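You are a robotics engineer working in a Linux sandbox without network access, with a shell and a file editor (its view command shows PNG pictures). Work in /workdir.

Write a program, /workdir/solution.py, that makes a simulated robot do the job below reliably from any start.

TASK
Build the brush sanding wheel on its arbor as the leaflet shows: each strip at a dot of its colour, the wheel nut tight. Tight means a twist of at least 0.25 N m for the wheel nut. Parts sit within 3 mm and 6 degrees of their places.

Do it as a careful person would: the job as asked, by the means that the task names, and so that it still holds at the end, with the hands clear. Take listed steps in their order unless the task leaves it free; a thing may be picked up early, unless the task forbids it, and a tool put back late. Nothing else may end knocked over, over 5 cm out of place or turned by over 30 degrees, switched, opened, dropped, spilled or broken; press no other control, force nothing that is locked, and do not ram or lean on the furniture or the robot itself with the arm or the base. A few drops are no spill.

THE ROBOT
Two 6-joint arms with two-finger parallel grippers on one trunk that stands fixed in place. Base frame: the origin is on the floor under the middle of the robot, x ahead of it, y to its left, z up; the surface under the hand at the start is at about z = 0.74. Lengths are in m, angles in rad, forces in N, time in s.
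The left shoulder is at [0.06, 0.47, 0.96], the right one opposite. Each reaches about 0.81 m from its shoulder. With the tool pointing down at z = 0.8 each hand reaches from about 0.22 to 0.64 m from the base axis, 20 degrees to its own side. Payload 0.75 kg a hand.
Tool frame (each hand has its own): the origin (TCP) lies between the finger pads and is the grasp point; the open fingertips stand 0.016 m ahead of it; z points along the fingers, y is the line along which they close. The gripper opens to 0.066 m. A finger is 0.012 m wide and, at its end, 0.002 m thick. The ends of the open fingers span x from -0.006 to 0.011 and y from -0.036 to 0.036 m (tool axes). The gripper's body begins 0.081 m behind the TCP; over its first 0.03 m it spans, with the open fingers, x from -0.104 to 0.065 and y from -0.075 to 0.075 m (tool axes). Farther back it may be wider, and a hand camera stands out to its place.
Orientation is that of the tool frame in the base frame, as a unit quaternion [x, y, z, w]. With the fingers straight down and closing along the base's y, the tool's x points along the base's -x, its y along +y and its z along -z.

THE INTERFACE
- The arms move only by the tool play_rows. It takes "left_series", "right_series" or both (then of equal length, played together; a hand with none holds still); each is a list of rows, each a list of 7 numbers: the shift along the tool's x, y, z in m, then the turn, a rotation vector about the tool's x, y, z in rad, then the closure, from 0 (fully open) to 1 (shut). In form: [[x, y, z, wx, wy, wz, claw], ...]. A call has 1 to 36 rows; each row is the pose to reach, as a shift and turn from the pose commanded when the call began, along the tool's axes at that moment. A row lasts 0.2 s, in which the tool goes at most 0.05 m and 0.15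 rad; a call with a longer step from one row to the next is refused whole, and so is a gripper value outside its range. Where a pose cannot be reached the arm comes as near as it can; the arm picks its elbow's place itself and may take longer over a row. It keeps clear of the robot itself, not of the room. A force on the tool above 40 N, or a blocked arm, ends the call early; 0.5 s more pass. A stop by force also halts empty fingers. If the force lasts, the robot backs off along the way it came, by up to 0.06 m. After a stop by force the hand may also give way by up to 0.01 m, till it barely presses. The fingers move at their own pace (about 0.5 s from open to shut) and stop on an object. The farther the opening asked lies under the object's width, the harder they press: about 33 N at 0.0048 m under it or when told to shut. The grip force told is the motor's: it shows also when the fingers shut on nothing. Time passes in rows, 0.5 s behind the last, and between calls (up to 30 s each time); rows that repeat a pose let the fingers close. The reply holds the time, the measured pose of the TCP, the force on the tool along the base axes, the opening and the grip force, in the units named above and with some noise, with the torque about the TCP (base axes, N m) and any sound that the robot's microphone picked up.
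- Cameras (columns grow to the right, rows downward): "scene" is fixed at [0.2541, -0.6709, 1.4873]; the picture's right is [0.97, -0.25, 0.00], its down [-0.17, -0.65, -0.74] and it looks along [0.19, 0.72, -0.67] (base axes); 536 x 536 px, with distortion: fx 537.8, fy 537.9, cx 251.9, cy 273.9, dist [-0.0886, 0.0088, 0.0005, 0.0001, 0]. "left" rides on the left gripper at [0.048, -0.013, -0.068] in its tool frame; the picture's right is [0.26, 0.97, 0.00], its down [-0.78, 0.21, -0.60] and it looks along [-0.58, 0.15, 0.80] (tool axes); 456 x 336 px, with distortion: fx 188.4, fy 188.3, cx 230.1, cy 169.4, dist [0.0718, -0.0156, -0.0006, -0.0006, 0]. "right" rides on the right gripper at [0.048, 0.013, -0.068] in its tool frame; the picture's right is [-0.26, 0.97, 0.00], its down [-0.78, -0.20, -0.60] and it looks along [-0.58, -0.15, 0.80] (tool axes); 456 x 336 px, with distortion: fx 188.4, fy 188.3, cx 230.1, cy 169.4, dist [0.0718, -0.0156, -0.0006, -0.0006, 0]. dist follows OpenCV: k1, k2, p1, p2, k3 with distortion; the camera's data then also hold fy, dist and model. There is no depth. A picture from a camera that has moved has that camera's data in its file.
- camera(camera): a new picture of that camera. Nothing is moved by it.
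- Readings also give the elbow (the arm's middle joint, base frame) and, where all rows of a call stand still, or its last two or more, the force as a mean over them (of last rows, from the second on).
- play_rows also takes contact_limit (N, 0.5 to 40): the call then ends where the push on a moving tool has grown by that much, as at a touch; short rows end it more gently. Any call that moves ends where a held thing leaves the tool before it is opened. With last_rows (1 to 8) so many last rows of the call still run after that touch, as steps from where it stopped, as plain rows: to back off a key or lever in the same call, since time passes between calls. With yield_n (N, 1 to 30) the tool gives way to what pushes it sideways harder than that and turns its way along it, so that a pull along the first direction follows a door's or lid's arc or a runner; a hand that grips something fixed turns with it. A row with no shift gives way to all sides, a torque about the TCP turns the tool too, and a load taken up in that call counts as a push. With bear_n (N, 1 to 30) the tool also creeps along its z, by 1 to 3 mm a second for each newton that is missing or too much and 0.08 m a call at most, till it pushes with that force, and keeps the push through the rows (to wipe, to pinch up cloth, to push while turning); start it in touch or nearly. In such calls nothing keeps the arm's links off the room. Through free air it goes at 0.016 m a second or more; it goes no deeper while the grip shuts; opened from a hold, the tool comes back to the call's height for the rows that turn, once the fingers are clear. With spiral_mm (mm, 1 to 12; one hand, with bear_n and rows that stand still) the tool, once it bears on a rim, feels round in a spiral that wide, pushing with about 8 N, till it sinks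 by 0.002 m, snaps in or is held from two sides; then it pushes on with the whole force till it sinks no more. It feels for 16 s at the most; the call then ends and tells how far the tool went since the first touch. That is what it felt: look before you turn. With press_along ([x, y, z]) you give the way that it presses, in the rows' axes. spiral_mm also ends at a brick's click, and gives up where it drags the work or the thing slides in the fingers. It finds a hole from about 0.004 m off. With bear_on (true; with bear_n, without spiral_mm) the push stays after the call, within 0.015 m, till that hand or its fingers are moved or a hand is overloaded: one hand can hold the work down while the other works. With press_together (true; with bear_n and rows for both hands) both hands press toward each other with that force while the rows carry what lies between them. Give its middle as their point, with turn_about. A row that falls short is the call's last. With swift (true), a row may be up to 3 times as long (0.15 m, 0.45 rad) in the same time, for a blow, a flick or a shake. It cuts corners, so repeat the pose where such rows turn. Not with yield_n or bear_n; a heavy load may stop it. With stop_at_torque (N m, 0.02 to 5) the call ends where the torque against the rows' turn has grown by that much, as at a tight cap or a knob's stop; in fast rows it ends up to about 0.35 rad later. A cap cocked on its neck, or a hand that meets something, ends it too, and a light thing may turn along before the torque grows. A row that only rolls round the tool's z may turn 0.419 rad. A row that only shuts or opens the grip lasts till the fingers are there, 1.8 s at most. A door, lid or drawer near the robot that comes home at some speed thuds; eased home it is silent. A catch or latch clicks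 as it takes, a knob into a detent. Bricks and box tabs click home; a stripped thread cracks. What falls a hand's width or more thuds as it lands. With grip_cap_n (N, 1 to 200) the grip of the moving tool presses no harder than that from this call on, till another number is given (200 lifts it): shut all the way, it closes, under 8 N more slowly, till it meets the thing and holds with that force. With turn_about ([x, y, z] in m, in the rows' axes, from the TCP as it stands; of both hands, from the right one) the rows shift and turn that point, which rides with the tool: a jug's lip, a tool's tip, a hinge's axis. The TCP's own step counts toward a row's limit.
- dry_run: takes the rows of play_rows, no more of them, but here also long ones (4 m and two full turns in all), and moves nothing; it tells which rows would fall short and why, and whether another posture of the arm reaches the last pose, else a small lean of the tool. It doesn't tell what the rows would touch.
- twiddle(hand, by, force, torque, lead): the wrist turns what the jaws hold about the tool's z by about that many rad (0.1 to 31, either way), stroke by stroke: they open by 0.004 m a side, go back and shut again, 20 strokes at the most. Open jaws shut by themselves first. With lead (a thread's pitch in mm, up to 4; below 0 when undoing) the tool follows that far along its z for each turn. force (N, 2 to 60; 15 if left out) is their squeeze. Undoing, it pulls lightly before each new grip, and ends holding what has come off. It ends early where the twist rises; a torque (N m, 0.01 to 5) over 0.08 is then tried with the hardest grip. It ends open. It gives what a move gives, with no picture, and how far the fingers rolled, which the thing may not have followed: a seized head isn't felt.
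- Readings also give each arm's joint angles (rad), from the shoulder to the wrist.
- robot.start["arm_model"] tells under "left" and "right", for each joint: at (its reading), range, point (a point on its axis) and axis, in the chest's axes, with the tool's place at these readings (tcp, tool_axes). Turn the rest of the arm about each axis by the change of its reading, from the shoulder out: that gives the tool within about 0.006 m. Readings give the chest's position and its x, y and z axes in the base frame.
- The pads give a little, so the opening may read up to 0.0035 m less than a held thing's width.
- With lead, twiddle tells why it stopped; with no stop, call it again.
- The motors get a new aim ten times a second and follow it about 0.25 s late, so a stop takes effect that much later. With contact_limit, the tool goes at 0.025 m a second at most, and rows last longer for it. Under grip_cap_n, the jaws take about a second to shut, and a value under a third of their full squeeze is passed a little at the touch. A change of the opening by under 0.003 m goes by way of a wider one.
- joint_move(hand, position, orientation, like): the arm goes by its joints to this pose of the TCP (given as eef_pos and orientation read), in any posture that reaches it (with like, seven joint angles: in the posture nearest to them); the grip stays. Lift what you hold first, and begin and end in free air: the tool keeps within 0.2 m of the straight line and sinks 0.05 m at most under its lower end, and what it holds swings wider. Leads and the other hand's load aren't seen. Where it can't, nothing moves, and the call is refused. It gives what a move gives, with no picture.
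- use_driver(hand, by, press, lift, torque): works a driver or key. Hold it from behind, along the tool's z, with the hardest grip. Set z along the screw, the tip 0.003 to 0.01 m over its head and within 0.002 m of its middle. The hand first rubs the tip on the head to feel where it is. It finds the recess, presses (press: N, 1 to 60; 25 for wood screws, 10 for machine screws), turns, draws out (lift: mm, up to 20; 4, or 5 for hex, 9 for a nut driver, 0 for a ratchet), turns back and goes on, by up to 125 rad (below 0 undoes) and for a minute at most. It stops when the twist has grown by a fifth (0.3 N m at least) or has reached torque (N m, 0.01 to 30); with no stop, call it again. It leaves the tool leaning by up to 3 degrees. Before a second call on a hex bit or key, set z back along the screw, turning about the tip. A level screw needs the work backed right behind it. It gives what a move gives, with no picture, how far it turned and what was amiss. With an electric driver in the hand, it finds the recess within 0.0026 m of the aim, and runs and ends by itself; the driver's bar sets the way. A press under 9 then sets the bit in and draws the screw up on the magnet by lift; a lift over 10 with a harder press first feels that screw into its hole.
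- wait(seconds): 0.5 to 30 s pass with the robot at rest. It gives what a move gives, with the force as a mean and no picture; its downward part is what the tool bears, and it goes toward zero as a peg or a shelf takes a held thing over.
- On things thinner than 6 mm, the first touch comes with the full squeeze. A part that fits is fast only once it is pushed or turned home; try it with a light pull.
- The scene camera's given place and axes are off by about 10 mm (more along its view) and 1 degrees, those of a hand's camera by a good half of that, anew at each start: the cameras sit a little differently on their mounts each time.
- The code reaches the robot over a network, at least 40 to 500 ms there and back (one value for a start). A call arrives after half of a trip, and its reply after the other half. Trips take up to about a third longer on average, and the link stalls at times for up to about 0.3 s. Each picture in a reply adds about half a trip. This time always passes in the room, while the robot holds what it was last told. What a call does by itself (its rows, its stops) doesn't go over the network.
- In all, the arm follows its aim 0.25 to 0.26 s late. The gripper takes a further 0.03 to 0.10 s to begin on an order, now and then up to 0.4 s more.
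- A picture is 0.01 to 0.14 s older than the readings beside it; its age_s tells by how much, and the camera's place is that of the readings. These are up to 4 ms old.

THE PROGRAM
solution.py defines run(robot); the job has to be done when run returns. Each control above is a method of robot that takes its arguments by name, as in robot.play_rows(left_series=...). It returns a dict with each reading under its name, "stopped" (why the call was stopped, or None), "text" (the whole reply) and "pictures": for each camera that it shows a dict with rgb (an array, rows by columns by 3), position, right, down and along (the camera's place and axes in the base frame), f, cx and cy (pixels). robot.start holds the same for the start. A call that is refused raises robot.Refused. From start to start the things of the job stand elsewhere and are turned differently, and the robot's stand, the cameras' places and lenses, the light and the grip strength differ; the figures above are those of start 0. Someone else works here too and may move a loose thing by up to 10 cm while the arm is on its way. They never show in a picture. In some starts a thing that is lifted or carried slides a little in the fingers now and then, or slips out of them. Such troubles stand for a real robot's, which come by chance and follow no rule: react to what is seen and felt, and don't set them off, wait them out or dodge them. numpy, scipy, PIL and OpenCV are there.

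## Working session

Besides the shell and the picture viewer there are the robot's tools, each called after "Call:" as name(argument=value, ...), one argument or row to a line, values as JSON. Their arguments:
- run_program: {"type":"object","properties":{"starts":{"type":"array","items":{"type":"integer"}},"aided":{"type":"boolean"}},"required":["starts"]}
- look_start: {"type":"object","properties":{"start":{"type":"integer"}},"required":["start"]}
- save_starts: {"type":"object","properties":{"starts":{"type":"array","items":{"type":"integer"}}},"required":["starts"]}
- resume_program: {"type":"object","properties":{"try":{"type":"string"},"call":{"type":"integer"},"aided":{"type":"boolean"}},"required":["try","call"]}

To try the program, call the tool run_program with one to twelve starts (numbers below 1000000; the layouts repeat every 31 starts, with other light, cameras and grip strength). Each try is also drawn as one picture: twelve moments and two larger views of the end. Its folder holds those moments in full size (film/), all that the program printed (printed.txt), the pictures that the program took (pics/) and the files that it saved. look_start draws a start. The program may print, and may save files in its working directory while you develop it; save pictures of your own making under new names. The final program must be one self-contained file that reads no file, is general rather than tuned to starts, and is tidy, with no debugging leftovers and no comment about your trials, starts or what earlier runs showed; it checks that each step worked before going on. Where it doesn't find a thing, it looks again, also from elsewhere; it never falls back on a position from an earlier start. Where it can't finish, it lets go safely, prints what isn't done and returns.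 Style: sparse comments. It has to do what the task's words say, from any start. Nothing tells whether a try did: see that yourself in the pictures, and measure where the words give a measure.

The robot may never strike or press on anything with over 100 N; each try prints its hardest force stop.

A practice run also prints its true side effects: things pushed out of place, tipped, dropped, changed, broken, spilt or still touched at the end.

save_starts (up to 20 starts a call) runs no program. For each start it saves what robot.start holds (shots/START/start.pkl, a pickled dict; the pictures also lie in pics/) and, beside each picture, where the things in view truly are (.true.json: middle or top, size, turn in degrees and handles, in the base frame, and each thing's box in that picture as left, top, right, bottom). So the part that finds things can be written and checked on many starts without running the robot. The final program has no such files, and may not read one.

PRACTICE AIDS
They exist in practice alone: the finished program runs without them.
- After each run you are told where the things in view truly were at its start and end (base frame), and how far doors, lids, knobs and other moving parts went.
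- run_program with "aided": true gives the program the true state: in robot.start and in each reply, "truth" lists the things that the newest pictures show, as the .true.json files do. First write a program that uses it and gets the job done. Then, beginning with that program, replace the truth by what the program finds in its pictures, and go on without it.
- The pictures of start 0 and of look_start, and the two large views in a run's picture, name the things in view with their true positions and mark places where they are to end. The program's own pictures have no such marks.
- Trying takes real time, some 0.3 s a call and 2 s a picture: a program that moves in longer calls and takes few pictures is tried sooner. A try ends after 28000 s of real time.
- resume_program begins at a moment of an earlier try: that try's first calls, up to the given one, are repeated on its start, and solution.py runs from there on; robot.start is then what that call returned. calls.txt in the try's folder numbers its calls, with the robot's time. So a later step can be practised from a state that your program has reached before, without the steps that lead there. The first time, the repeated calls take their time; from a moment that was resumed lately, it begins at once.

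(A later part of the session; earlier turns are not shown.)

```bash
cd /workdir && cat src/f_cell.py src/g_handle.py
```

```text
# ---------------------------------------------------------------- moving among things

OVERVIEW = ((0.31, 0.42), (0.45, 0.44), (0.57, 0.44), (0.72, 0.36), (0.64, 0.18), (0.6, 0.04), (0.53, 0.24), (0.47, 0.1),
            (0.41, 0.27), (0.29, 0.24), (0.33, 0.06))


def room(opening, poses, blocks, carried=np.zeros((0, 3))):
    """For each pose of a hand, its least distance from the table and the blocks."""
    points, margins, solids = hand_bulk(round(opening, 4))
    P = np.r_[points, carried] @ poses[:, :3, :3].swapaxes(1, 2) + poses[:, None, :3, 3]
    least, balls = P[..., 2] - TABLE, []
    for block in blocks:
        near = block.distance(poses[:, :3, 3]) < 0.22
        if near.any():
            least[near] = np.minimum(least[near], block.distance(P[near]))
            balls += block.ridge()
    least = (least - np.r_[margins, np.zeros(len(carried))]).min(1)
    if balls:
        balls = np.array(balls)
        B = (balls[:, :3] - poses[:, None, :3, 3]) @ poses[:, :3, :3]
        for planes in solids:
            least = np.minimum(least, ((B @ planes[:, :3].T + planes[:, 3]).max(2) - balls[:, 3]).min(1))
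    return least


def joint_path(waypoints):
    path = []
    for a, b in zip(waypoints, waypoints[1:]):
        n = int(np.linalg.norm((b - a) / [0.075, 0.075, 0.11, 0.13, 0.13, 0.14])) + 1
        if np.abs(b - a).max() > 1e-6:
            path += [a + (b - a) * k / n for k in range(1, n + 1)]
    return path


class Cell:
    """Both arms and what stands on the table."""

    def __init__(self, robot):
        self.robot = robot
        self.arms = [Arm(robot, "left"), Arm(robot, "right")]
        self.stand = Block(shift(), 0.91, half=(0.165, 1))
        self.leaflet = Block(shift(0.92, 0, TABLE), 0.29, half=(0.28, 1))
        self.unknown = [Block(shift(z=TABLE), 0.14, half=(2, 2))]
        self.plate, self.arbor, self.things, self.stack = None, [], [], PLATE_TOP
        self.working, self.barred, self.overviews = None, [], 0

    def blocks(self, *ignored):
        return ([self.stand, self.leaflet] + [block for block in self.unknown if block not in ignored] + self.arbor +
                [thing.block() for thing in self.things if thing not in ignored and thing.T is not None])

    @staticmethod
    def rest_angles(arm):
        return arm.inverse(pose(leaning(np.pi, 0), (0.3, -0.52 * arm.sign, 1.0)))

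    def begin(self):
        for arm in self.arms[::-1]:
            arm.jump(self.rest_angles(arm))

    def park(self):
        if self.working:
            self.travel(self.working, self.working.forward(self.rest_angles(self.working)))
            self.working = None

    def travel(self, arm, T, opening=None):
        """Takes the hand to T by its joints, over whatever is in the way."""
        if self.working is not arm:
            self.park()
            self.working = arm
        carried = apply(arm.load.held, arm.load.kind.points) if arm.load else np.zeros((0, 3))
        a, b, blocks, best = arm.q, arm.inverse(T), self.blocks(arm.load), None
        for first, second in sorted(itertools.product((0, 0.06, 0.14, 0.25, 0.4), repeat=2), key=sum):
            path = joint_path([a, a - [0, first, 0, 0, 0, 0], b - [0, second, 0, 0, 0, 0], b]) or [b]
            poses = np.array([arm.forward(q) for q in [a] + [q for p, r in zip([a] + path, path) for q in ((p + r) / 2, r)]])
            free = room(max(arm.width, opening or 0), poses, blocks, carried)
            ends = [free[k] + 0.25 * np.linalg.norm(poses[:, :3, 3] - poses[k, :3, 3], axis=1) for k in (0, -1)]
            lack = (np.minimum(np.minimum(*ends) - 2 * MM, 0.025) - free).max()
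            if best is None or lack < best[0] - 2 * MM:
                best = lack, path
            if lack <= 0:
                break
        arm.follow(best[1], opening)

    def viewpoint(self, target, distance, arms=None, bearing=None, slant=0.2):
        """An arm and a pose from which its camera sees the target, as nearly as can be from the bearing and slant."""
        options = []
        for arm in arms or self.arms:
            home = bearing_of(arm.shoulder - target)
            grid = list(itertools.product(home + np.arange(-80, 81, 16) * DEG, np.arange(-0.5, 1.15, 0.1)))
            poses = np.array([arm.aim(target, toward, lean, distance) for toward, lean in grid])
            towards, leans = np.array(grid).T
            free = room(OPEN, poses, self.blocks())
            cost = 2 * np.abs(leans + 0.28 - slant) + 0.5 * np.abs(wrap(towards - (home if bearing is None else bearing)))
            cost += 0.3 * (arm is not self.working) + 1000 * np.maximum(0.03 - free, 0) + 1000 * (arm.slack(poses) < 0.04)
            options.append((cost.min(), arm.side, arm, poses[cost.argmin()]))
        cost, _, arm, T = min(options)
        return (arm, T) if cost < 12 else (None, None)

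    def look_at(self, target, distance, arms=None, bearing=None, slant=0.2):
        for more in (0, 0.04, 0.08, 0.14, 0.2):
            arm, T = self.viewpoint(np.asarray(target, float), distance + more, arms, bearing, slant)
            if arm:
                self.travel(arm, T, None if arm.load else OPEN)
                return arm.look()
        raise Failed("no way to look at a place")

    def cover(self, view, *ignored):
        """Lets the known things hide what lies behind them in this view."""
        known = [(self.plate, PLATE)] + [(thing.T, thing.kind.shape) for thing in self.things
                                         if thing not in ignored and thing.T is not None]
        view.blockers[1:] = [(inv(view.T) @ T, shape.solids) for T, shape in known if gap(view.T, T)[0] < 0.45]
        return view

    def overview(self):
        """Pictures of the whole table, each time from another side."""
        swing = (0, 0.3, -0.7, 0.7, -0.3)[self.overviews % 5]
        self.overviews += 1
        return [self.look_at((x, 0.03 - y * arm.sign, TABLE), 0.3, [arm], np.pi + arm.sign * swing, 0.2 + 0.15 * abs(swing))
                for arm in self.arms for x, y in OVERVIEW]

    def survey(self):
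        """Looks over the table, finds the arbor's plate, and calibrates both arms on it."""
        views = self.overview()
        for arm in self.arms:
            arm.fit_mount([view for view in views if view.arm is arm])
        loose, outline = [0.03] * 3 + [0.08] * 3, [rounded_square(60, 12.5)]
        found = []
        for view in views:
            for _, x, y, yaw in outline_places(view, outline, TABLE + PLATE_RIM, (0.5, 0.03), (0.3, 0.4), 0.004, np.arange(-40, 45, 10) * DEG, 2):
                fit = refine(view, PLATE, shift(x, y, TABLE) @ turn(yaw), loose, 0.008, (0.96, 1, 1.04))[0]
                found.append((fit.score * min(fit.count, 250), view.T @ fit.T))
        self.plate = max(found, key=lambda f: f[0])[1]
        self.plate = shift(*self.plate[:2, 3], TABLE) @ turn(wrap(yaw_of(self.plate), np.pi / 2))
        self.unknown = [Block(shift(z=TABLE), 0.075, half=(2, 2)), Block(self.plate, STUD_TOP + 0.01, 0.03)]
        close = []
        for arm in self.arms[::-1]:
            home = bearing_of(arm.shoulder - self.plate[:3, 3])
            for swing, slant in ((-1.1, 1.0), (-0.5, 0.5), (0.1, 1.0), (0.6, 0.5), (1.1, 1.0)):
                close.append(self.look_at(self.plate[:3, 3] + 0.03 * UP, 0.22, [arm], home + swing, slant))
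        for radius, sigma in ((0.03, loose), (0.005, [0.01] * 3 + [0.02] * 3), (0.003, [0.01] * 3 + [0.02] * 3)):
            fits = [(view, refine(view, PLATE, self.plate, sigma, radius, (0.96, 1, 1.04))[0]) for view in close + views]
            self.sightings = [(view.arm, view.q, fit) for view, fit in fits if fit.score > 0.6 and fit.count > 150]
            self.plate, misses = calibrate(self.arms, self.sightings, self.plate)
            for view in close + views:
                view.arm.place(view)
        for arm in self.arms:
            if sum(a is arm and miss < 3 for (a, _, _), miss in zip(self.sightings, misses)) < 3:
                raise Failed(f"the {arm.side} camera does not find the arbor's plate")
        self.arbor = [Block(self.plate, PLATE_TOP, 0.012, (0.048, 0.048)), Block(self.plate, HEX_TOP, 0.01),
                      Block(self.plate, STUD_TOP, 0.006)]
        self.arbor += [Block(self.plate @ shift(x, y), PLATE_TOP + 0.008, 0.008) for x in (-0.045, 0.045) for y in (-0.045, 0.045)]
        leaflet = find_leaflet(views, self.plate)
        if leaflet is not None:
            self.leaflet = Block(leaflet @ pose(rot_y(0.514)) @ shift(0.1), 0.29, half=(0.103, 0.23), bottom=-0.1)
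        return close + views
# ---------------------------------------------------------------- finding and handling loose things

STAND_OFF = 0.04
REGRASP_COST = 2.0


class Handler(Cell):
    """Finds loose things, and brings them to where they are wanted, changing the hold on the table if need be."""

    def take_stock(self):
        views = self.survey()
        self.things = [Thing(kind) for kind in (HUB, FLANGE, FLANGE, NUT, COLLAR)]
        for thing in self.things:
            thing.T = self.spot_round(views, thing.kind, [0])[1]
        racks = find_racks(views)[:2]
        if len({kind for _, kind in racks}) < 2:
            racks = find_racks(views + self.overview())[:2]
        if len({kind for _, kind in racks}) < 2:
            raise Failed("the racks of strips are not found")
        for T, kind in racks:
            rack = Thing(RACK, T)
            self.things.append(rack)
            for pocket in POCKETS:
                self.things.append(Thing(kind, T @ pocket))
                self.things[-1].rack = rack
        self.unknown = []

    def loose(self, *kinds):
        return [thing for thing in self.things if thing.kind in kinds and not thing.fitted]

    def spot_round(self, views, kind, floors):
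        """The score and pose of the surest upright thing on one of these levels that is not a known one."""
        others = self.blocks(*self.unknown)
        found = [(score, T) for floor in floors for score, T in find_round(views, kind, TABLE + floor)
                 if score > 0.5 and min(block.distance(apply(T, kind.middle)) for block in others) > 0.003]
        return max(found, key=lambda option: option[0], default=(0, None))

    def follow_rack(self, views, rack):
        """Takes up a shift of a rack, with the strips in it."""
        parts = [rack] + [thing for thing in self.things if thing.rack is rack and thing.T is not None]
        moves = [np.eye(4)] + [T @ inv(rack.T) for T, _ in find_racks(views) if gap(T, rack.T)[0] < 0.13]
        scores = [np.mean([painted(views, part.kind, move @ part.T) for part in parts]) for move in moves]
        if max(scores) > scores[0] + 0.25:
            for part in parts:
                part.T = moves[np.argmax(scores)] @ part.T

    def spot(self, views, thing):
        """Gives the thing its pose in these views, if they show it."""
        kind = thing.kind
        if kind in (COARSE, FINE):
            if thing.rack:
                self.follow_rack(views, thing.rack)
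            alike = [other.block() for other in self.things if other.T is not None and other.kind in (kind, HUB)]
            guesses = find_strip(views, kind, alike + self.arbor + [self.leaflet], self.blocks(*self.unknown)[1:])
            score, T = confirm([self.cover(view) for view in views], kind, guesses)
        else:
            heights = np.arange(self.stack, STUD_TOP, 0.007) if kind is not NUT else ()
            score, T = confirm(views, kind, [self.plate @ shift(z=height) for height in heights])
            if score < 0.55:
                score, T = self.spot_round(views, kind, [0, PLATE_RIM, RACK.block.top] + [self.stack] * (self.stack > 0.09))
            if T is None and isinstance(kind, RollerKind):
                guesses = find_toppled(views, kind, self.blocks(*self.unknown))
                score, T = confirm([self.cover(view) for view in views], kind, guesses)
        thing.T = T if score > 0.4 else None
        return thing.T is not None

    def search(self, thing):
        """Looks for a thing round its last place, then all over the table."""
        views, centre = [], thing.last_place
        self.unknown = [Block(shift(z=TABLE), 0.075, half=(2, 2))]
        try:
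            if centre is not None:
                views = self.look_round(centre)
            if not (views and self.spot(views, thing)) and not self.spot(views + self.overview(), thing):
                raise Failed(f"the {thing.kind.name} is not found")
            found = thing.T
            if centre is None or np.linalg.norm((found[:3, 3] - centre)[:2]) > 0.12:
                thing.lose()
                if not self.spot(self.look_round(found[:3, 3]), thing):
                    thing.T = found
        finally:
            self.unknown = []

    def look_round(self, place):
        return [self.look_at(np.r_[place[:2], TABLE + 0.02], 0.23, None, bearing, slant)
                for bearing, slant in ((np.pi, 0.2), (np.pi / 2, 0.6), (-np.pi / 2, 0.6))]

    def hold_costs(self, thing, places, rise, grasps=None, ignored=(), added=()):
        """For each place, arm and grasp: the cost of the best turn of the thing, and which turn that is."""
        kind, blocks, grasps = thing.kind, self.blocks(thing, *ignored) + list(added), grasps or thing.grasps()
        turned = (np.array(places)[:, None] @ kind.turns).reshape(-1, 4, 4)
        cost = np.full((len(turned), 2, len(grasps)), np.inf)
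        for (a, arm), (g, grasp) in itertools.product(enumerate(self.arms), enumerate(grasps)):
            T = turned @ grasp.T
            slack = np.min([arm.slack(P) for P in (T, T @ shift(z=-STAND_OFF - 0.015), shift(z=rise) @ T)], 0)
            k = np.flatnonzero(slack > -0.05)
            if len(k):
                free = np.min([room(grasp.opening, P, blocks) for P in (T[k], T[k] @ shift(z=-STAND_OFF))], 0)
                strain = 4 * np.maximum(0.3 - slack[k], 0) + (slack[k] < 0.04) * (3 - 30 * slack[k])
                squeeze = 150 * np.maximum(0.005 - free, 0) + 1500 * np.maximum(-free, 0)
                failures = sum(np.linalg.norm((T[k] - B) @ [0, 0, -0.1, 1], axis=1) < 0.03 for B in self.barred)
                cost[k, a, g] = np.where(free < -0.004, np.inf, grasp.cost + strain + squeeze + 2 * failures)
        cost = cost.reshape(len(places), len(kind.turns), 2, -1)
        return cost.min(1), cost.argmin(1)

    def pick_cost(self, thing, **changes):
        return np.inf if thing.T is None else self.hold_costs(thing, [thing.T], 0.04, **changes)[0].min()

    def stations(self, thing, shunned=(), lying=False):
        """Free places on the table at which the thing may be put down, and how tight each is."""
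        spots = np.array([(x, y, TABLE) for x in np.arange(0.33, 0.5, 0.02) for y in np.arange(-0.3, 0.33, 0.02)])
        free = np.min([block.distance(spots + 0.005 * UP) for block in self.blocks(thing) + list(shunned)], 0)
        chosen = []
        for k in np.argsort(-np.minimum(free, 0.075) + 0.02 * np.abs(spots[:, 1]) + 0.05 * np.abs(spots[:, 0] - 0.37)):
            if len(chosen) < 8 and all(np.linalg.norm(spots[k] - spots[j]) > 0.07 for j in chosen):
                chosen.append(k)
        ways = [turn(yaw) @ thing.kind.rests[0] for yaw in np.arange(0, 359 / len(thing.kind.turns), 15) * DEG]
        ways += [turn(yaw) @ rest for rest in thing.kind.rests[1:] for yaw in np.arange(0, 359, 45) * DEG if lying]
        return ([shift(*spots[k]) @ way for k in chosen for way in ways],
                np.repeat(np.where(free[chosen] > 0.04, 40 * np.maximum(0.075 - free[chosen], 0), np.inf), len(ways)))

    def route(self, thing, goals, rise):
        """The next move: its cost, arm and grasp, the turn at the pick, where the thing goes, and the goal's number if it is one."""
        pick, pick_turn = self.hold_costs(thing, [thing.T], 0.04)
        put, put_turn = self.hold_costs(thing, goals, rise)
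        put[:, :, len(thing.kind.grasps):] = np.inf
        places = list(goals)
        if thing.fallen() or not (pick + put).min() < pick.min() + put.min() + REGRASP_COST:
            stations, tight = self.stations(thing, lying=thing.fallen())
            at, at_turn = self.hold_costs(thing, stations, 0.04)
            onward = np.where([T[2, 2] > 0.9 for T in stations], (at + put.min(0)).min((1, 2)), np.inf)
            for _ in range(3):
                via = at + (onward + REGRASP_COST + tight)[:, None, None]
                onward = np.minimum(onward, (at + via.min(0)).min((1, 2)))
            put = np.r_[put + (np.inf if thing.fallen() else 0), via]
            places, put_turn = places + stations, np.r_[put_turn, at_turn]
        n, a, g = np.unravel_index((pick + put).argmin(), put.shape)
        turns = thing.kind.turns
        return ((pick + put)[n, a, g], self.arms[a], thing.grasps()[g], turns[pick_turn[0, a, g]],
                places[n] @ turns[put_turn[n, a, g]], n if n < len(goals) else None)

    def move_aside(self, thing, shunned):
        """Stands a part at a free place away from the shunned block; tells whether there was a way."""
        stations, tight = self.stations(thing, [shunned])
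        places = [place for place, cost in zip(stations, tight) if cost <= tight.min() + 0.5]
        cost, arm, grasp, turned, target, _ = self.route(thing, places, 0.04)
        if np.isfinite(cost):
            self.pick(arm, thing, grasp, turned)
            self.set_down(arm, target, grasp.opening)
        return np.isfinite(cost)

    def make_room(self, thing):
        """Stands a part aside that keeps the hands from this thing; tells whether there was one."""
        hard = self.pick_cost(thing)
        near = sorted((other for other in self.loose(COLLAR, FLANGE, HUB, NUT, COARSE, FINE) if other is not thing and other.T is not None),
                      key=lambda other: gap(other.T, thing.T)[0])[:5]
        options = [(self.pick_cost(thing, ignored=group) + 2 * REGRASP_COST * size, group[0])
                   for size in (1, 2) for group in itertools.combinations(near, size)]
        return any(cost < hard and self.move_aside(other, Block(shift(*thing.T[:2, 3], TABLE), 0.1, 0.12))
                   for cost, other in sorted(options, key=lambda option: option[0]))

    def touch(self, thing, T, touches, rise):
        """The arm and tool pose for the easiest of these touches of the shut fingertips on a thing at T."""
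        cost, best_turn = (a[0] for a in self.hold_costs(thing, [T], rise, touches))
        a, g = np.unravel_index(cost.argmin(), cost.shape)
        if not np.isfinite(cost[a, g]):
            raise Failed(f"no finger gets to the {thing.kind.name}")
        return self.arms[a], T @ thing.kind.turns[best_turn[a, g]] @ touches[g].T

    def drag(self, flange):
        """Draws a flange that no pinch gets at to a better place, with the fingertips on its near side."""
        arm, start = self.touch(flange, flange.T, [Grasp(np.array([0.019, 0, 0.0105 + 0.0048 * np.sin(lean)]), 0, lean, 0.0)
                                                   for lean in np.arange(30, 61, 5) * DEG], 0.03)
        moves = [shift(*0.045 * heading(bearing_of(-start[:3, 2]) + swing)) for swing in np.arange(-90, 91, 15) * DEG]
        free = room(0.0, np.array(moves) @ start, self.blocks(flange), apply(inv(start) @ flange.T @ shift(z=0.01), FLANGE.points))
        cost = self.hold_costs(flange, np.array(moves) @ flange.T, 0.04)[0].min((1, 2)).clip(0, 20) + 5000 * np.maximum(0.004 - free, 0)
        self.travel(arm, shift(z=0.02) @ start, 0.001)
        arm.line(shift(z=-0.008) @ start, 0.003)
        arm.line(shift(z=-0.008) @ moves[cost.argmin()] @ start, 0.003)
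        arm.line(shift(z=0.03) @ arm.T)
        flange.lose()

    def get_at(self, thing):
        """Finds a thing and sees to it that a hand can take it."""
        for _ in range(4):
            if thing.T is None:
                self.search(thing)
            if self.pick_cost(thing) < 5 or not self.make_room(thing):
                if np.isfinite(self.pick_cost(thing)) or thing.kind is not FLANGE:
                    return
                self.drag(thing)
        raise Failed(f"no hand gets at the {thing.kind.name}")

    def pick(self, arm, thing, grasp, turned):
        kind, T = thing.kind, thing.T @ turned
        self.travel(arm, T @ grasp.T @ shift(z=-STAND_OFF - 0.012), grasp.opening)
        for _ in range(3):
            ready = T @ grasp.T @ shift(z=-STAND_OFF)
            arm.near(ready, ready @ shift(z=-0.008))
            fit = sight(self.cover(arm.look(), thing), kind, T, rest_sigma(kind, T, 0.008, 0.12), 0.015, count=3)
            if fit.score < (0.42 if kind.round else 0.5):
                thing.lose()
                raise Lost(f"the {kind.name} is not where it was")
            (far, angle), T = gap(T, fit.world), kind.settled(fit.world)
            thing.T = T
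            if far < 0.008 and angle < 0.12:
                break
        goal = T @ grasp.T
        self.barred.append(goal)
        miss = arm.reach(goal, goal @ shift(z=-0.03), 0, 1)
        if gap(arm.T, goal)[0] > HELD_UP:
            arm.line(ready, 0.008)
            raise Failed(f"the hand is held up on its way to the {kind.name}")
        if miss > 1.6 * MM:
            arm.reach(goal, goal @ shift(z=-0.008), 1.6 * MM, 2)
        if grasp.press:
            arm.press_on(goal, shift(z=-grasp.press) @ goal)
        thing.held = inv(arm.T) @ T
        thing.held[1, 3] = inv(grasp.T)[1, 3]
        if abs(arm.grip(0) - grasp.width) > 0.004:
            self.let_go(arm, grasp.opening)
            thing.lose()
            raise Lost(f"the grip missed the {kind.name}")
        self.barred.pop()
        arm.load, arm.grasp, thing.T, thing.rack = thing, grasp, None, None
        arm.line(shift(z=0.04) @ arm.T, 0.008)

    def let_go(self, arm, opening):
        width = arm.width
        if arm.load:
            arm.release()
        arm.grip(*(min(width + more, opening) for more in (0.004, 0.008)), opening)
        arm.line(arm.T @ shift(z=-STAND_OFF), 0.01)

    def check_hold(self, arm):
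        """Measures how the thing sits in the hand, where it may have slid down or swung; returns the picture."""
        thing, view, options = arm.load, arm.look(), []
        kind, edge_on, expected = thing.kind, arm.grasp.width < 0.012, view.tool @ thing.held
        sigma = np.array([0.004] * 3 + [0.04, 0.04, 0.002 if kind.round else 0.04]) * (0.25 if edge_on else 1)
        drops = [drop for drop in (0, 0.006, 0.012) if drop < kind.block.top / 2]
        yaws = (0, -0.15, 0.15, -0.3, 0.3) if kind is NUT else (0,)
        for swings in ((0,), (-0.12, 0.12, -0.25, 0.25, -0.42, 0.42)):
            for swing, drop, yaw in itertools.product(swings, drops, yaws):
                swung = view.tool @ pose(rot_y(swing), (0, 0, 0.009)) @ shift(z=-0.009) @ thing.held
                fit = sight(view, kind, shift(z=-drop) @ swung @ turn(yaw), sigma, 0.002 if edge_on else 0.005, count=2, coloured=False)
                options.append((fit.score - 0.3 * tilt_of(inv(expected) @ fit.world) - 3 * drop - 0.05 * (swing != 0), fit))
            merit, best = max(options, key=lambda option: option[0])
            if edge_on or merit > 0.72:
                break
        if best.score < (0.25 if edge_on else 0.42):
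            raise Lost(f"the {kind.name} sits askew in the hand")
        thing.held = inv(view.tool) @ best.world
        return view

    def check_square(self, arm):
        """As check_hold, for a thing that must not have swung in the fingers."""
        self.check_hold(arm)
        if tilt_of(arm.grasp.T @ arm.load.held) > 0.16:
            raise Lost(f"the {arm.load.kind.name} has swung in the fingers")

    def carry(self, arm, T):
        """Takes the held thing to pose T, coming down on it."""
        goal = T @ inv(arm.load.held)
        if gap(arm.T, goal)[0] > 0.02:
            self.travel(arm, shift(z=0.012) @ goal)
        arm.near(goal, shift(z=0.006) @ goal)

    def set_down(self, arm, T, opening, look=True):
        thing = arm.load
        self.carry(arm, shift(z=0.022) @ T)
        if look:
            self.check_hold(arm)
        goal = T @ inv(thing.held)
        arm.line(shift(z=0.012) @ goal, 0.005)
        arm.reach(shift(z=0.004) @ goal, shift(z=0.01) @ goal, 2 * MM, 2)
        arm.press_on(shift(z=0.004) @ goal, shift(z=-0.004) @ goal)
        self.let_go(arm, opening)
        thing.T = shift(*(apply(thing.T, thing.kind.middle) - apply(T, thing.kind.middle))[:2]) @ T

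    def lift_out(self, arm):
        """Lifts the held thing over the arbor's height; tells whether it came along."""
        start = arm.T
        rise = np.clip(TABLE + STUD_TOP + 0.01 - (start @ arm.load.held)[2, 3], 0.02, 0.12)
        with contextlib.suppress(Stopped):
            arm.line(shift(z=rise) @ start, 0.004)
        return arm.T[2, 3] - start[2, 3] > 0.4 * rise

    def put_aside(self, arm):
        """Puts whatever the hand holds on the table; what is stuck is let go where it is."""
        thing, grasp = arm.load, Grasp(UP, 0, 0, arm.grasp.width)
        if not self.lift_out(arm):
            return self.let_go(arm, grasp.opening)
        thing.goal = None
        stations, tight = self.stations(thing, lying=arm.grasp not in thing.kind.grasps)
        measured = thing.held
        for share in (0, 0.5, 1):
            thing.held = blend(measured, inv(arm.grasp.T), share)
            grasp.T = shift(z=0.002) @ inv(thing.held)
            cost, best_turn = (a[:, self.arms.index(arm), 0] for a in self.hold_costs(thing, stations, 0.04, [grasp]))
            n = (cost + np.minimum(tight, 10)).argmin()
            if np.isfinite(cost[n]):
                break
        self.set_down(arm, stations[n] @ thing.kind.turns[best_turn[n]], grasp.opening, look=False)

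    def fetch(self, thing, goals, rise):
        """Ends with the thing in a hand that can take it to a goal: the arm, the grasp, and that pose."""
        for _ in range(6):
            self.get_at(thing)
            cost, arm, grasp, turned, target, number = self.route(thing, goals, rise)
            if not np.isfinite(cost):
                raise Failed(f"no hold takes the {thing.kind.name} to its place")
            self.pick(arm, thing, grasp, turned)
            if number is not None:
                return arm, grasp, target
            self.set_down(arm, target, grasp.opening)
        raise Failed(f"the {thing.kind.name} does not get into a fit hold")
```

```bash
cd /workdir && cat src/h_job.py src/i_run.py
```

```text
# ---------------------------------------------------------------- the job

STRIP_DEPTH = 0.025
PITCH, TIGHT, JUST_TIGHT = 1.5 * MM, 0.45, 0.3
PECKS = np.array([(0, 0), (0, 0), (1, 0), (-1, 0), (0, 1), (0, -1), (0, 0), (0, 0)])


class Job(Handler):
    """The steps of the leaflet."""

    def insist(self, step, thing):
        """Does a step with a thing, and starts over after whatever goes wrong."""
        for _ in range(8):
            try:
                self.free_hands()
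                return step(thing)
            except Failed as trouble:
                print(f"Trying again: {trouble}.")
                thing.lose()
        raise Failed(f"the {thing.kind.name} could not be fitted")

    def attempt(self, thing, put, is_home):
        """Fits one part, and goes on only when it is seen in its place."""
        def fit(thing):
            if thing.goal is None or not is_home(thing):
                thing.goal = None
                put(thing)
                if not is_home(thing):
                    thing.goal = None
                    raise Lost(f"the {thing.kind.name} is not in its place")
            thing.T, thing.fitted = thing.goal, True

        self.insist(fit, thing)

    def free_hands(self):
        for arm in self.arms:
            if arm.load:
                self.put_aside(arm)

    def sunk(self, arm, mouth):
        return mouth[2, 3] - (arm.T @ arm.load.held)[2, 3]

    def enter(self, arm, mouth, tolerance, gently=False):
        """Lowers the held thing's foot into a close fit; tells whether it went in."""
        held = arm.load.held
        goal = mouth @ inv(held)
        arm.reach(shift(z=0.004) @ goal, shift(z=0.01) @ goal, tolerance, 4, held[:3, 3])
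        first, second = (-0.0045, -0.0095) if gently else (-0.008, -0.014)
        arm.press_on(shift(z=0.004) @ goal, shift(z=first) @ goal)
        if (0.002 if gently else -1) < self.sunk(arm, mouth) < 0.006:
            arm.press_on(shift(z=first) @ goal, shift(z=second) @ goal)
        return self.sunk(arm, mouth) >= min(0.006, 0.7 * (mouth[2, 3] - arm.load.goal[2, 3]))

    def close_look(self, arm, target, bearing=None, slant=0.7):
        """A picture from where the hand is, if that shows the target well, else from a better place."""
        if arm and arm.shows(target, arm.T) > 0 and bearing is None:
            return arm.look()
        return self.look_at(target, 0.15, None, bearing, slant)

    # ---- collar, flanges and hub

    def slide_on(self, thing):
        seat = self.plate @ shift(z=self.stack)
        arm, grasp, seat = self.fetch(thing, [seat], STUD_TOP - self.stack + 0.025)
        mouth = shift(z=HEX_TOP - self.stack) @ seat
        self.carry(arm, shift(z=STUD_TOP - HEX_TOP + 0.008) @ mouth)
        thing.goal = seat
        for peck in PECKS:
            self.check_square(arm)
            arm.line(shift(z=0.012) @ mouth @ inv(thing.held), 0.004)
            if self.enter(arm, mouth @ shift(*peck * MM), 0.7 * MM, thing.kind.round):
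                break
            self.carry(arm, shift(z=0.008) @ mouth)
        else:
            raise Failed(f"the {thing.kind.name} does not go onto the arbor")
        with contextlib.suppress(Stopped):
            arm.line(shift(z=-0.003) @ seat @ inv(thing.held), 0.004)
        self.let_go(arm, grasp.opening)

    def is_seated(self, thing):
        """Whether the ring or hub is seen lying on the stack."""
        top = thing.goal[:3, 3] + thing.kind.block.top * UP
        for bearing in (None, 0.75 * np.pi, 1.25 * np.pi):
            view = self.close_look(self.working, top, bearing)
            fit = sight(view, thing.kind, thing.goal, [0.003] * 3 + [0.04, 0.04, 0.02], 0.005, count=2)
            off = (inv(thing.goal) @ fit.world)[:3, 3]
            if fit.score > 0.42 and np.hypot(*off[:2]) < 0.003 and -0.003 < off[2] < 0.0015 and tilt_of(fit.world) < 0.06:
                return True
        return False

    def wheel_block(self):
        return Block(self.plate, HEX_TOP, 0.088, bottom=0.03)

    def stack_up(self, kind):
        thing = max(self.loose(kind), key=lambda t: self.pick_cost(t, added=[self.wheel_block()]))
        self.attempt(thing, self.slide_on, self.is_seated)
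        self.stack += kind.block.top
        return thing

    def keep_handy(self, thing):
        """Stands a part aside if the full wheel would keep the hands from it."""
        self.get_at(thing)
        if self.pick_cost(thing, added=[self.wheel_block()]) > 3:
            self.move_aside(thing, self.wheel_block())

    # ---- strips

    def see_wheel(self, view, hub, guess=None):
        """The hub's pose as this picture has it, or None."""
        if view.arm.load:
            view.blockers.append((view.arm.mount @ view.arm.load.held, view.arm.load.kind.shape.solids))
        if guess is None:
            fit = sight(view, WHEEL, hub.T, [0.003, 0.003, 0.002, 0.015, 0.015, 0.04], 0.003)
        else:
            fit = sight(view, WHEEL, guess, [0.0007] * 3 + [0.005, 0.005, 0.015])
        return fit.world if fit.score > 0.6 else guess

    def wheel_from_above(self, arm, hub, mouth):
        """With the strip held over the wheel, moves aside till the hub's top is well in view, and sights it."""
        top, over = apply(hub.T, level(circle(SLOT_RADIUS, 12), STRIP_HEIGHT)), shift(z=0.032) @ mouth
        tool = over @ inv(arm.load.held)
        moves = [shift(*far * heading(bearing_of(-tool[:3, 2])) + aside * mouth[:3, 0] + up * UP)
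                 for far in np.arange(-0.02, 0.08, 0.01) for aside in (0, 0.015, 0.03) for up in (0, 0.015)]
        move = max(moves, key=lambda M: min(arm.shows(top, M @ tool), 0.85) - 5 * np.linalg.norm(M[:3, 3]) - (arm.slack(M @ tool) < 0.03))
        self.carry(arm, move @ over)
        wheel = self.see_wheel(self.check_hold(arm), hub)
        arm.line(over @ inv(arm.load.held), 0.008)
        return hub.T if wheel is None else wheel

    def is_caught(self, arm, T):
        """A light pull away from the hub tells a strip in its slot from one beside it."""
        goal = T @ inv(arm.load.held)
        before = arm.T @ arm.load.held
        with contextlib.suppress(Stopped):
            arm.line(shift(*0.008 * T[:3, 0]) @ goal, 0.001)
        moved = (arm.T @ arm.load.held - before)[:3, 3] @ T[:3, 0]
        arm.line(goal, 0.002)
        return moved < 0.0045

    def slot_in(self, strip, hub, slot):
        place = turn(slot * np.pi / 6) @ shift(SLOT_RADIUS, 0, STRIP_HEIGHT)
        arm, grasp, _ = self.fetch(strip, [hub.T @ place @ shift(z=-STRIP_DEPTH)], STRIP_DEPTH + 0.045)
        strip.goal = hub.T @ place @ shift(z=-STRIP_HEIGHT)
        for n, peck in enumerate(PECKS):
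            if n % 2 == 0:
                wheel = self.wheel_from_above(arm, hub, hub.T @ place)
                arm.line(shift(z=0.015) @ wheel @ place @ inv(strip.held), 0.004)
            self.carry(arm, shift(z=0.008) @ wheel @ place)
            wheel = self.see_wheel(self.check_hold(arm), hub, wheel)
            if self.enter(arm, wheel @ place @ shift(*peck * MM), 0.7 * MM):
                deep = wheel @ place @ shift(z=-STRIP_DEPTH)
                arm.line(deep @ inv(strip.held), 0.003)
                if self.sunk(arm, deep) > -0.015 and (grasp.width > 0.012 or self.is_caught(arm, deep)):
                    self.let_go(arm, grasp.opening)
                    return
            arm.line(shift(z=0.012) @ wheel @ place @ inv(strip.held), 0.004)
        raise Failed(f"the {strip.kind.name} does not go into its slot")

    def slot_state(self, strip, hub):
        """Whether the strip's colour shows in its slot, and whether it shows beside it, as when the strip stands proud."""
        colour = strip.kind.spots[0][2]
        place = turn(np.round(yaw_of(inv(hub.T) @ strip.goal) / (np.pi / 6)) * np.pi / 6) @ shift(SLOT_RADIUS, 0, STRIP_HEIGHT)
        points = apply(place, level([(0, -1), (0, 1), (-0.8, 0), (1, 0), (0, 5.7), (0, -5.7), (5, 4.8), (5, -4.8)], 0) * MM)
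        for swing in (None, 1, -1, 0.5, -0.5):
            bearing = None if swing is None else np.pi + wrap(yaw_of(strip.goal) + np.pi / 2, np.pi) * swing
            view = self.close_look(self.working, apply(hub.T, points[0]), bearing)
            wheel = self.see_wheel(view, hub)
            if wheel is not None:
                P, eye = apply(inv(view.T) @ wheel, points), (inv(wheel) @ view.T)[:3, 3]
                slant = apply(inv(place), eye)
                if view.sees(P).all() and not hidden(points, eye, WHEEL.shape.solids).any() and abs(slant[1]) > 0.25 * slant[2]:
                    shows = colour(view.sample(view.soft, view.project(P)) / view.white)
                    return shows[:4].sum() >= 3, shows[4:].sum() >= 1
        raise Failed("a slot of the hub cannot be seen")

    def push_home(self, strip):
        """Presses a strip that stands proud down with the shut fingertips."""
        touches = [Grasp(np.array([0.012, 0, STRIP_HEIGHT + 0.002]), toward, lean, 0.0)
                   for toward in np.arange(0, 360, 30) * DEG for lean in np.arange(15, 50, 10) * DEG]
        arm, goal = self.touch(strip, strip.goal, touches, 0.06)
        self.travel(arm, shift(z=0.055) @ goal, 0.001)
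        arm.line(shift(z=-0.008) @ goal, 0.002)
        arm.line(shift(z=0.03) @ goal)
        arm.grip(OPEN)

    def is_slotted(self, strip, hub):
        for _ in range(3):
            filled, proud = self.slot_state(strip, hub)
            if not (filled and proud):
                return filled
            self.push_home(strip)
        raise Failed(f"a {strip.kind.name} sticks in its slot")

    def next_strip(self, kind, hub, slots):
        """The strip and slot to do next, paired so that few strips need a change of hold."""
        strips = [strip for strip in self.loose(kind) if strip.T is not None]
        if not strips:
            return self.loose(kind)[0], slots[0]
        places = [hub.T @ turn(slot * np.pi / 6) @ shift(SLOT_RADIUS, 0, STRIP_HEIGHT - STRIP_DEPTH) for slot in slots]
        put = self.hold_costs(strips[0], places, STRIP_DEPTH + 0.045, kind.grasps)[0].clip(0, 50)
        pick = np.array([self.hold_costs(strip, [strip.T], 0.04, kind.grasps)[0] for strip in strips]).clip(0, 50)
        cost = np.minimum((pick + put).min((2, 3)), pick.min((2, 3)) + put.min((1, 2)) + 1.5 * REGRASP_COST)
        i, j = min(zip(*linear_sum_assignment(cost)), key=lambda pair: pick[pair[0]].min() + 3 * strips[pair[0]].T[0, 3])
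        return strips[i], slots[j]

    def fill(self, kind, hub, slots):
        while slots:
            strip, slot = self.next_strip(kind, hub, slots)
            self.attempt(strip, lambda s: self.slot_in(s, hub, slot), lambda s: self.is_slotted(s, hub))
            slots.remove(slot)

    # ---- the nut

    def sweep(self, arm, hold, most):
        """First and last turn about the arbor of a clockwise stroke that the hand can make in this hold."""
        axis = shift(*self.plate[:3, 3])
        turns = bearing_of(arm.shoulder - axis[:3, 3]) - bearing_of(-hold[:3, 2]) + np.arange(-72, 73, 2) * DEG
        poses = np.array([axis @ turn(a) @ hold for a in turns])
        ok = (arm.slack(poses) > 0.06) & (arm.slack(shift(z=0.02) @ poses) > 0.04)
        ok &= room(OPEN, poses, [self.leaflet]) > 0.01
        spans = [list(group) for good, group in itertools.groupby(range(len(turns)), ok.__getitem__) if good]
        span = max(spans, key=len, default=[len(turns) // 2])
        spare = max(turns[span[-1]] - turns[span[0]] - most, 0) / 2
        return turns[span[-1]] - spare, turns[span[0]] + spare

    def swing(self, arm, hold, first, last, step, sink=0.0, **options):
        turns = np.linspace(0, 1, int(abs(first - last) / step) + 2)[1:]
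        axis = shift(*self.plate[:3, 3])
        arm.follow(list(arm.inverse(np.array([axis @ shift(z=-sink * t) @ turn(first + (last - first) * t) @ hold for t in turns]))),
                   **options)

    def stroke(self, arm, hold, first, last, torque=TIGHT):
        """Turns the pinched nut clockwise; tells whether the twist stopped it."""
        try:
            self.swing(arm, hold, first, last, 0.075, (first - last) / (2 * np.pi) * PITCH, stop_at_torque=torque)
        except Stopped as stop:
            return "torque" in str(stop)
        return False

    def swing_back(self, arm, hold, first):
        now = first - wrap(first + bearing_of(-hold[:3, 2]) - bearing_of(-arm.T[:3, 2]) - 1) - 1
        self.swing(arm, hold, now, first, 0.12)

    def start_nut(self, nut):
        top = shift(*self.plate[:3, 3]) @ shift(z=STUD_TOP)
        arm, _, _ = self.fetch(nut, [top, top @ turn(18 * DEG)], 0.03)
        nut.goal = shift(z=self.stack - STUD_TOP) @ top
        for peck in PECKS:
            self.carry(arm, shift(z=0.016) @ top @ turn(self.sweep(arm, shift(z=STUD_TOP) @ inv(nut.held), 1.0)[0]))
            self.check_square(arm)
            hold = shift(z=STUD_TOP - 0.008) @ inv(nut.held)
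            first, last = self.sweep(arm, hold, 1.0)
            goal = top @ shift(*1.5 * MM * peck) @ turn(first) @ inv(nut.held)
            arm.reach(shift(z=0.005) @ goal, shift(z=0.011) @ goal, 0.8 * MM, 5, nut.held[:3, 3])
            arm.press_on(shift(z=0.005) @ goal, shift(z=-0.008) @ goal)
            pressed = self.sunk(arm, top)
            self.stroke(arm, hold, first, last)
            if max(pressed, self.sunk(arm, top)) > 2.5 * MM:
                return self.let_go(arm, OPEN)
            self.swing_back(arm, shift(z=0.004) @ hold, first)
            if not self.lift_out(arm):
                return self.let_go(arm, OPEN)
        raise Failed("the wheel nut does not go onto the stud")

    def screw_down(self, nut):
        """Turns a nut that sits on the stud till it is tight; tells whether it was there."""
        axis, span = self.plate[:3, 3], (self.stack - 0.006, STUD_TOP + 0.004)
        for bearing in (None, 0.8 * np.pi, 1.2 * np.pi):
            height = nut_height(self.close_look(self.working, axis + (STUD_TOP + 0.01) * UP, bearing, 1.0), axis, span, 0.04)
            if height is not None:
                break
        else:
            return False
        pinches = [Grasp(np.array([-0.006, 0, 0.011]), 0, lean * DEG, 0.043).T for lean in (30, 35, 40, 45)]
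        arm, pinch = max(itertools.product(self.arms, pinches), key=lambda o: -np.diff(self.sweep(o[0], shift(z=height) @ o[1], np.pi))[0])
        first, last = self.sweep(arm, shift(z=height) @ pinch, 2.2)
        start = shift(*axis) @ shift(z=height) @ turn(first) @ pinch
        self.travel(arm, start @ shift(z=-STAND_OFF), OPEN)
        arm.line(start, 0.005)
        stops, mark, turned = 0, height, 0.0
        while stops < 2 and turned < 8 * np.pi:
            hold = shift(z=height) @ pinch
            if not 0.038 < arm.grip(0) < 0.05:
                self.let_go(arm, OPEN)
                raise Lost("the grip missed the nut")
            stopped = self.stroke(arm, shift(z=-0.003) @ hold, first, last, TIGHT if turned < 5 * np.pi else JUST_TIGHT)
            arm.grip(0.05, OPEN)
            self.swing_back(arm, hold, first)
            height = (height + 3 * (nut_height(arm.look(), axis, span, 0.025) or height)) / 4
            stops = stops + 1 if stopped and height < self.stack + 2 * MM else 0
            mark, turned = (height, 0.0) if height < mark - MM else (mark, turned + first - last)
        arm.line(arm.T @ shift(z=-STAND_OFF), 0.01)
        if stops < 2:
            raise Failed("the wheel nut does not run down the thread" if height > self.stack + 2 * MM else
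                         "the wheel nut does not get tight")
        return True

    def build(self):
        self.begin()
        self.take_stock()
        self.stack_up(COLLAR)
        self.stack_up(FLANGE)
        for thing in self.loose(FLANGE, NUT):
            self.insist(self.keep_handy, thing)
        hub = self.stack_up(HUB)
        hub.T = self.plate @ shift(z=self.stack - STRIP_HEIGHT)
        self.fill(COARSE, hub, [1, 3, 5, 7, 9, 11])
        self.fill(FINE, hub, [0, 2, 4, 6, 8, 10])
        self.stack_up(FLANGE)
        self.attempt(self.loose(NUT)[0], self.start_nut, self.screw_down)
        self.park()

    def give_up(self):
        """Puts down what a hand holds, and takes the hands away."""
        with contextlib.suppress(Failed, self.robot.Refused):
            self.free_hands()
        with contextlib.suppress(Failed, self.robot.Refused):
            for arm in self.arms:
                if arm.load or arm.width < OPEN - 0.004:
                    self.let_go(arm, OPEN)
            self.park()
def run(robot):
    job = Job(robot)
    try:
        job.build()
        print("The wheel is built and its nut is tight.")
    except (Failed, robot.Refused) as trouble:
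        job.give_up()
        left = [thing.kind.name for thing in job.things if thing.kind is not RACK and not thing.fitted]
        print(f"Not finished: {trouble}. Still to be fitted: {', '.join(left) or 'everything'}.")
```

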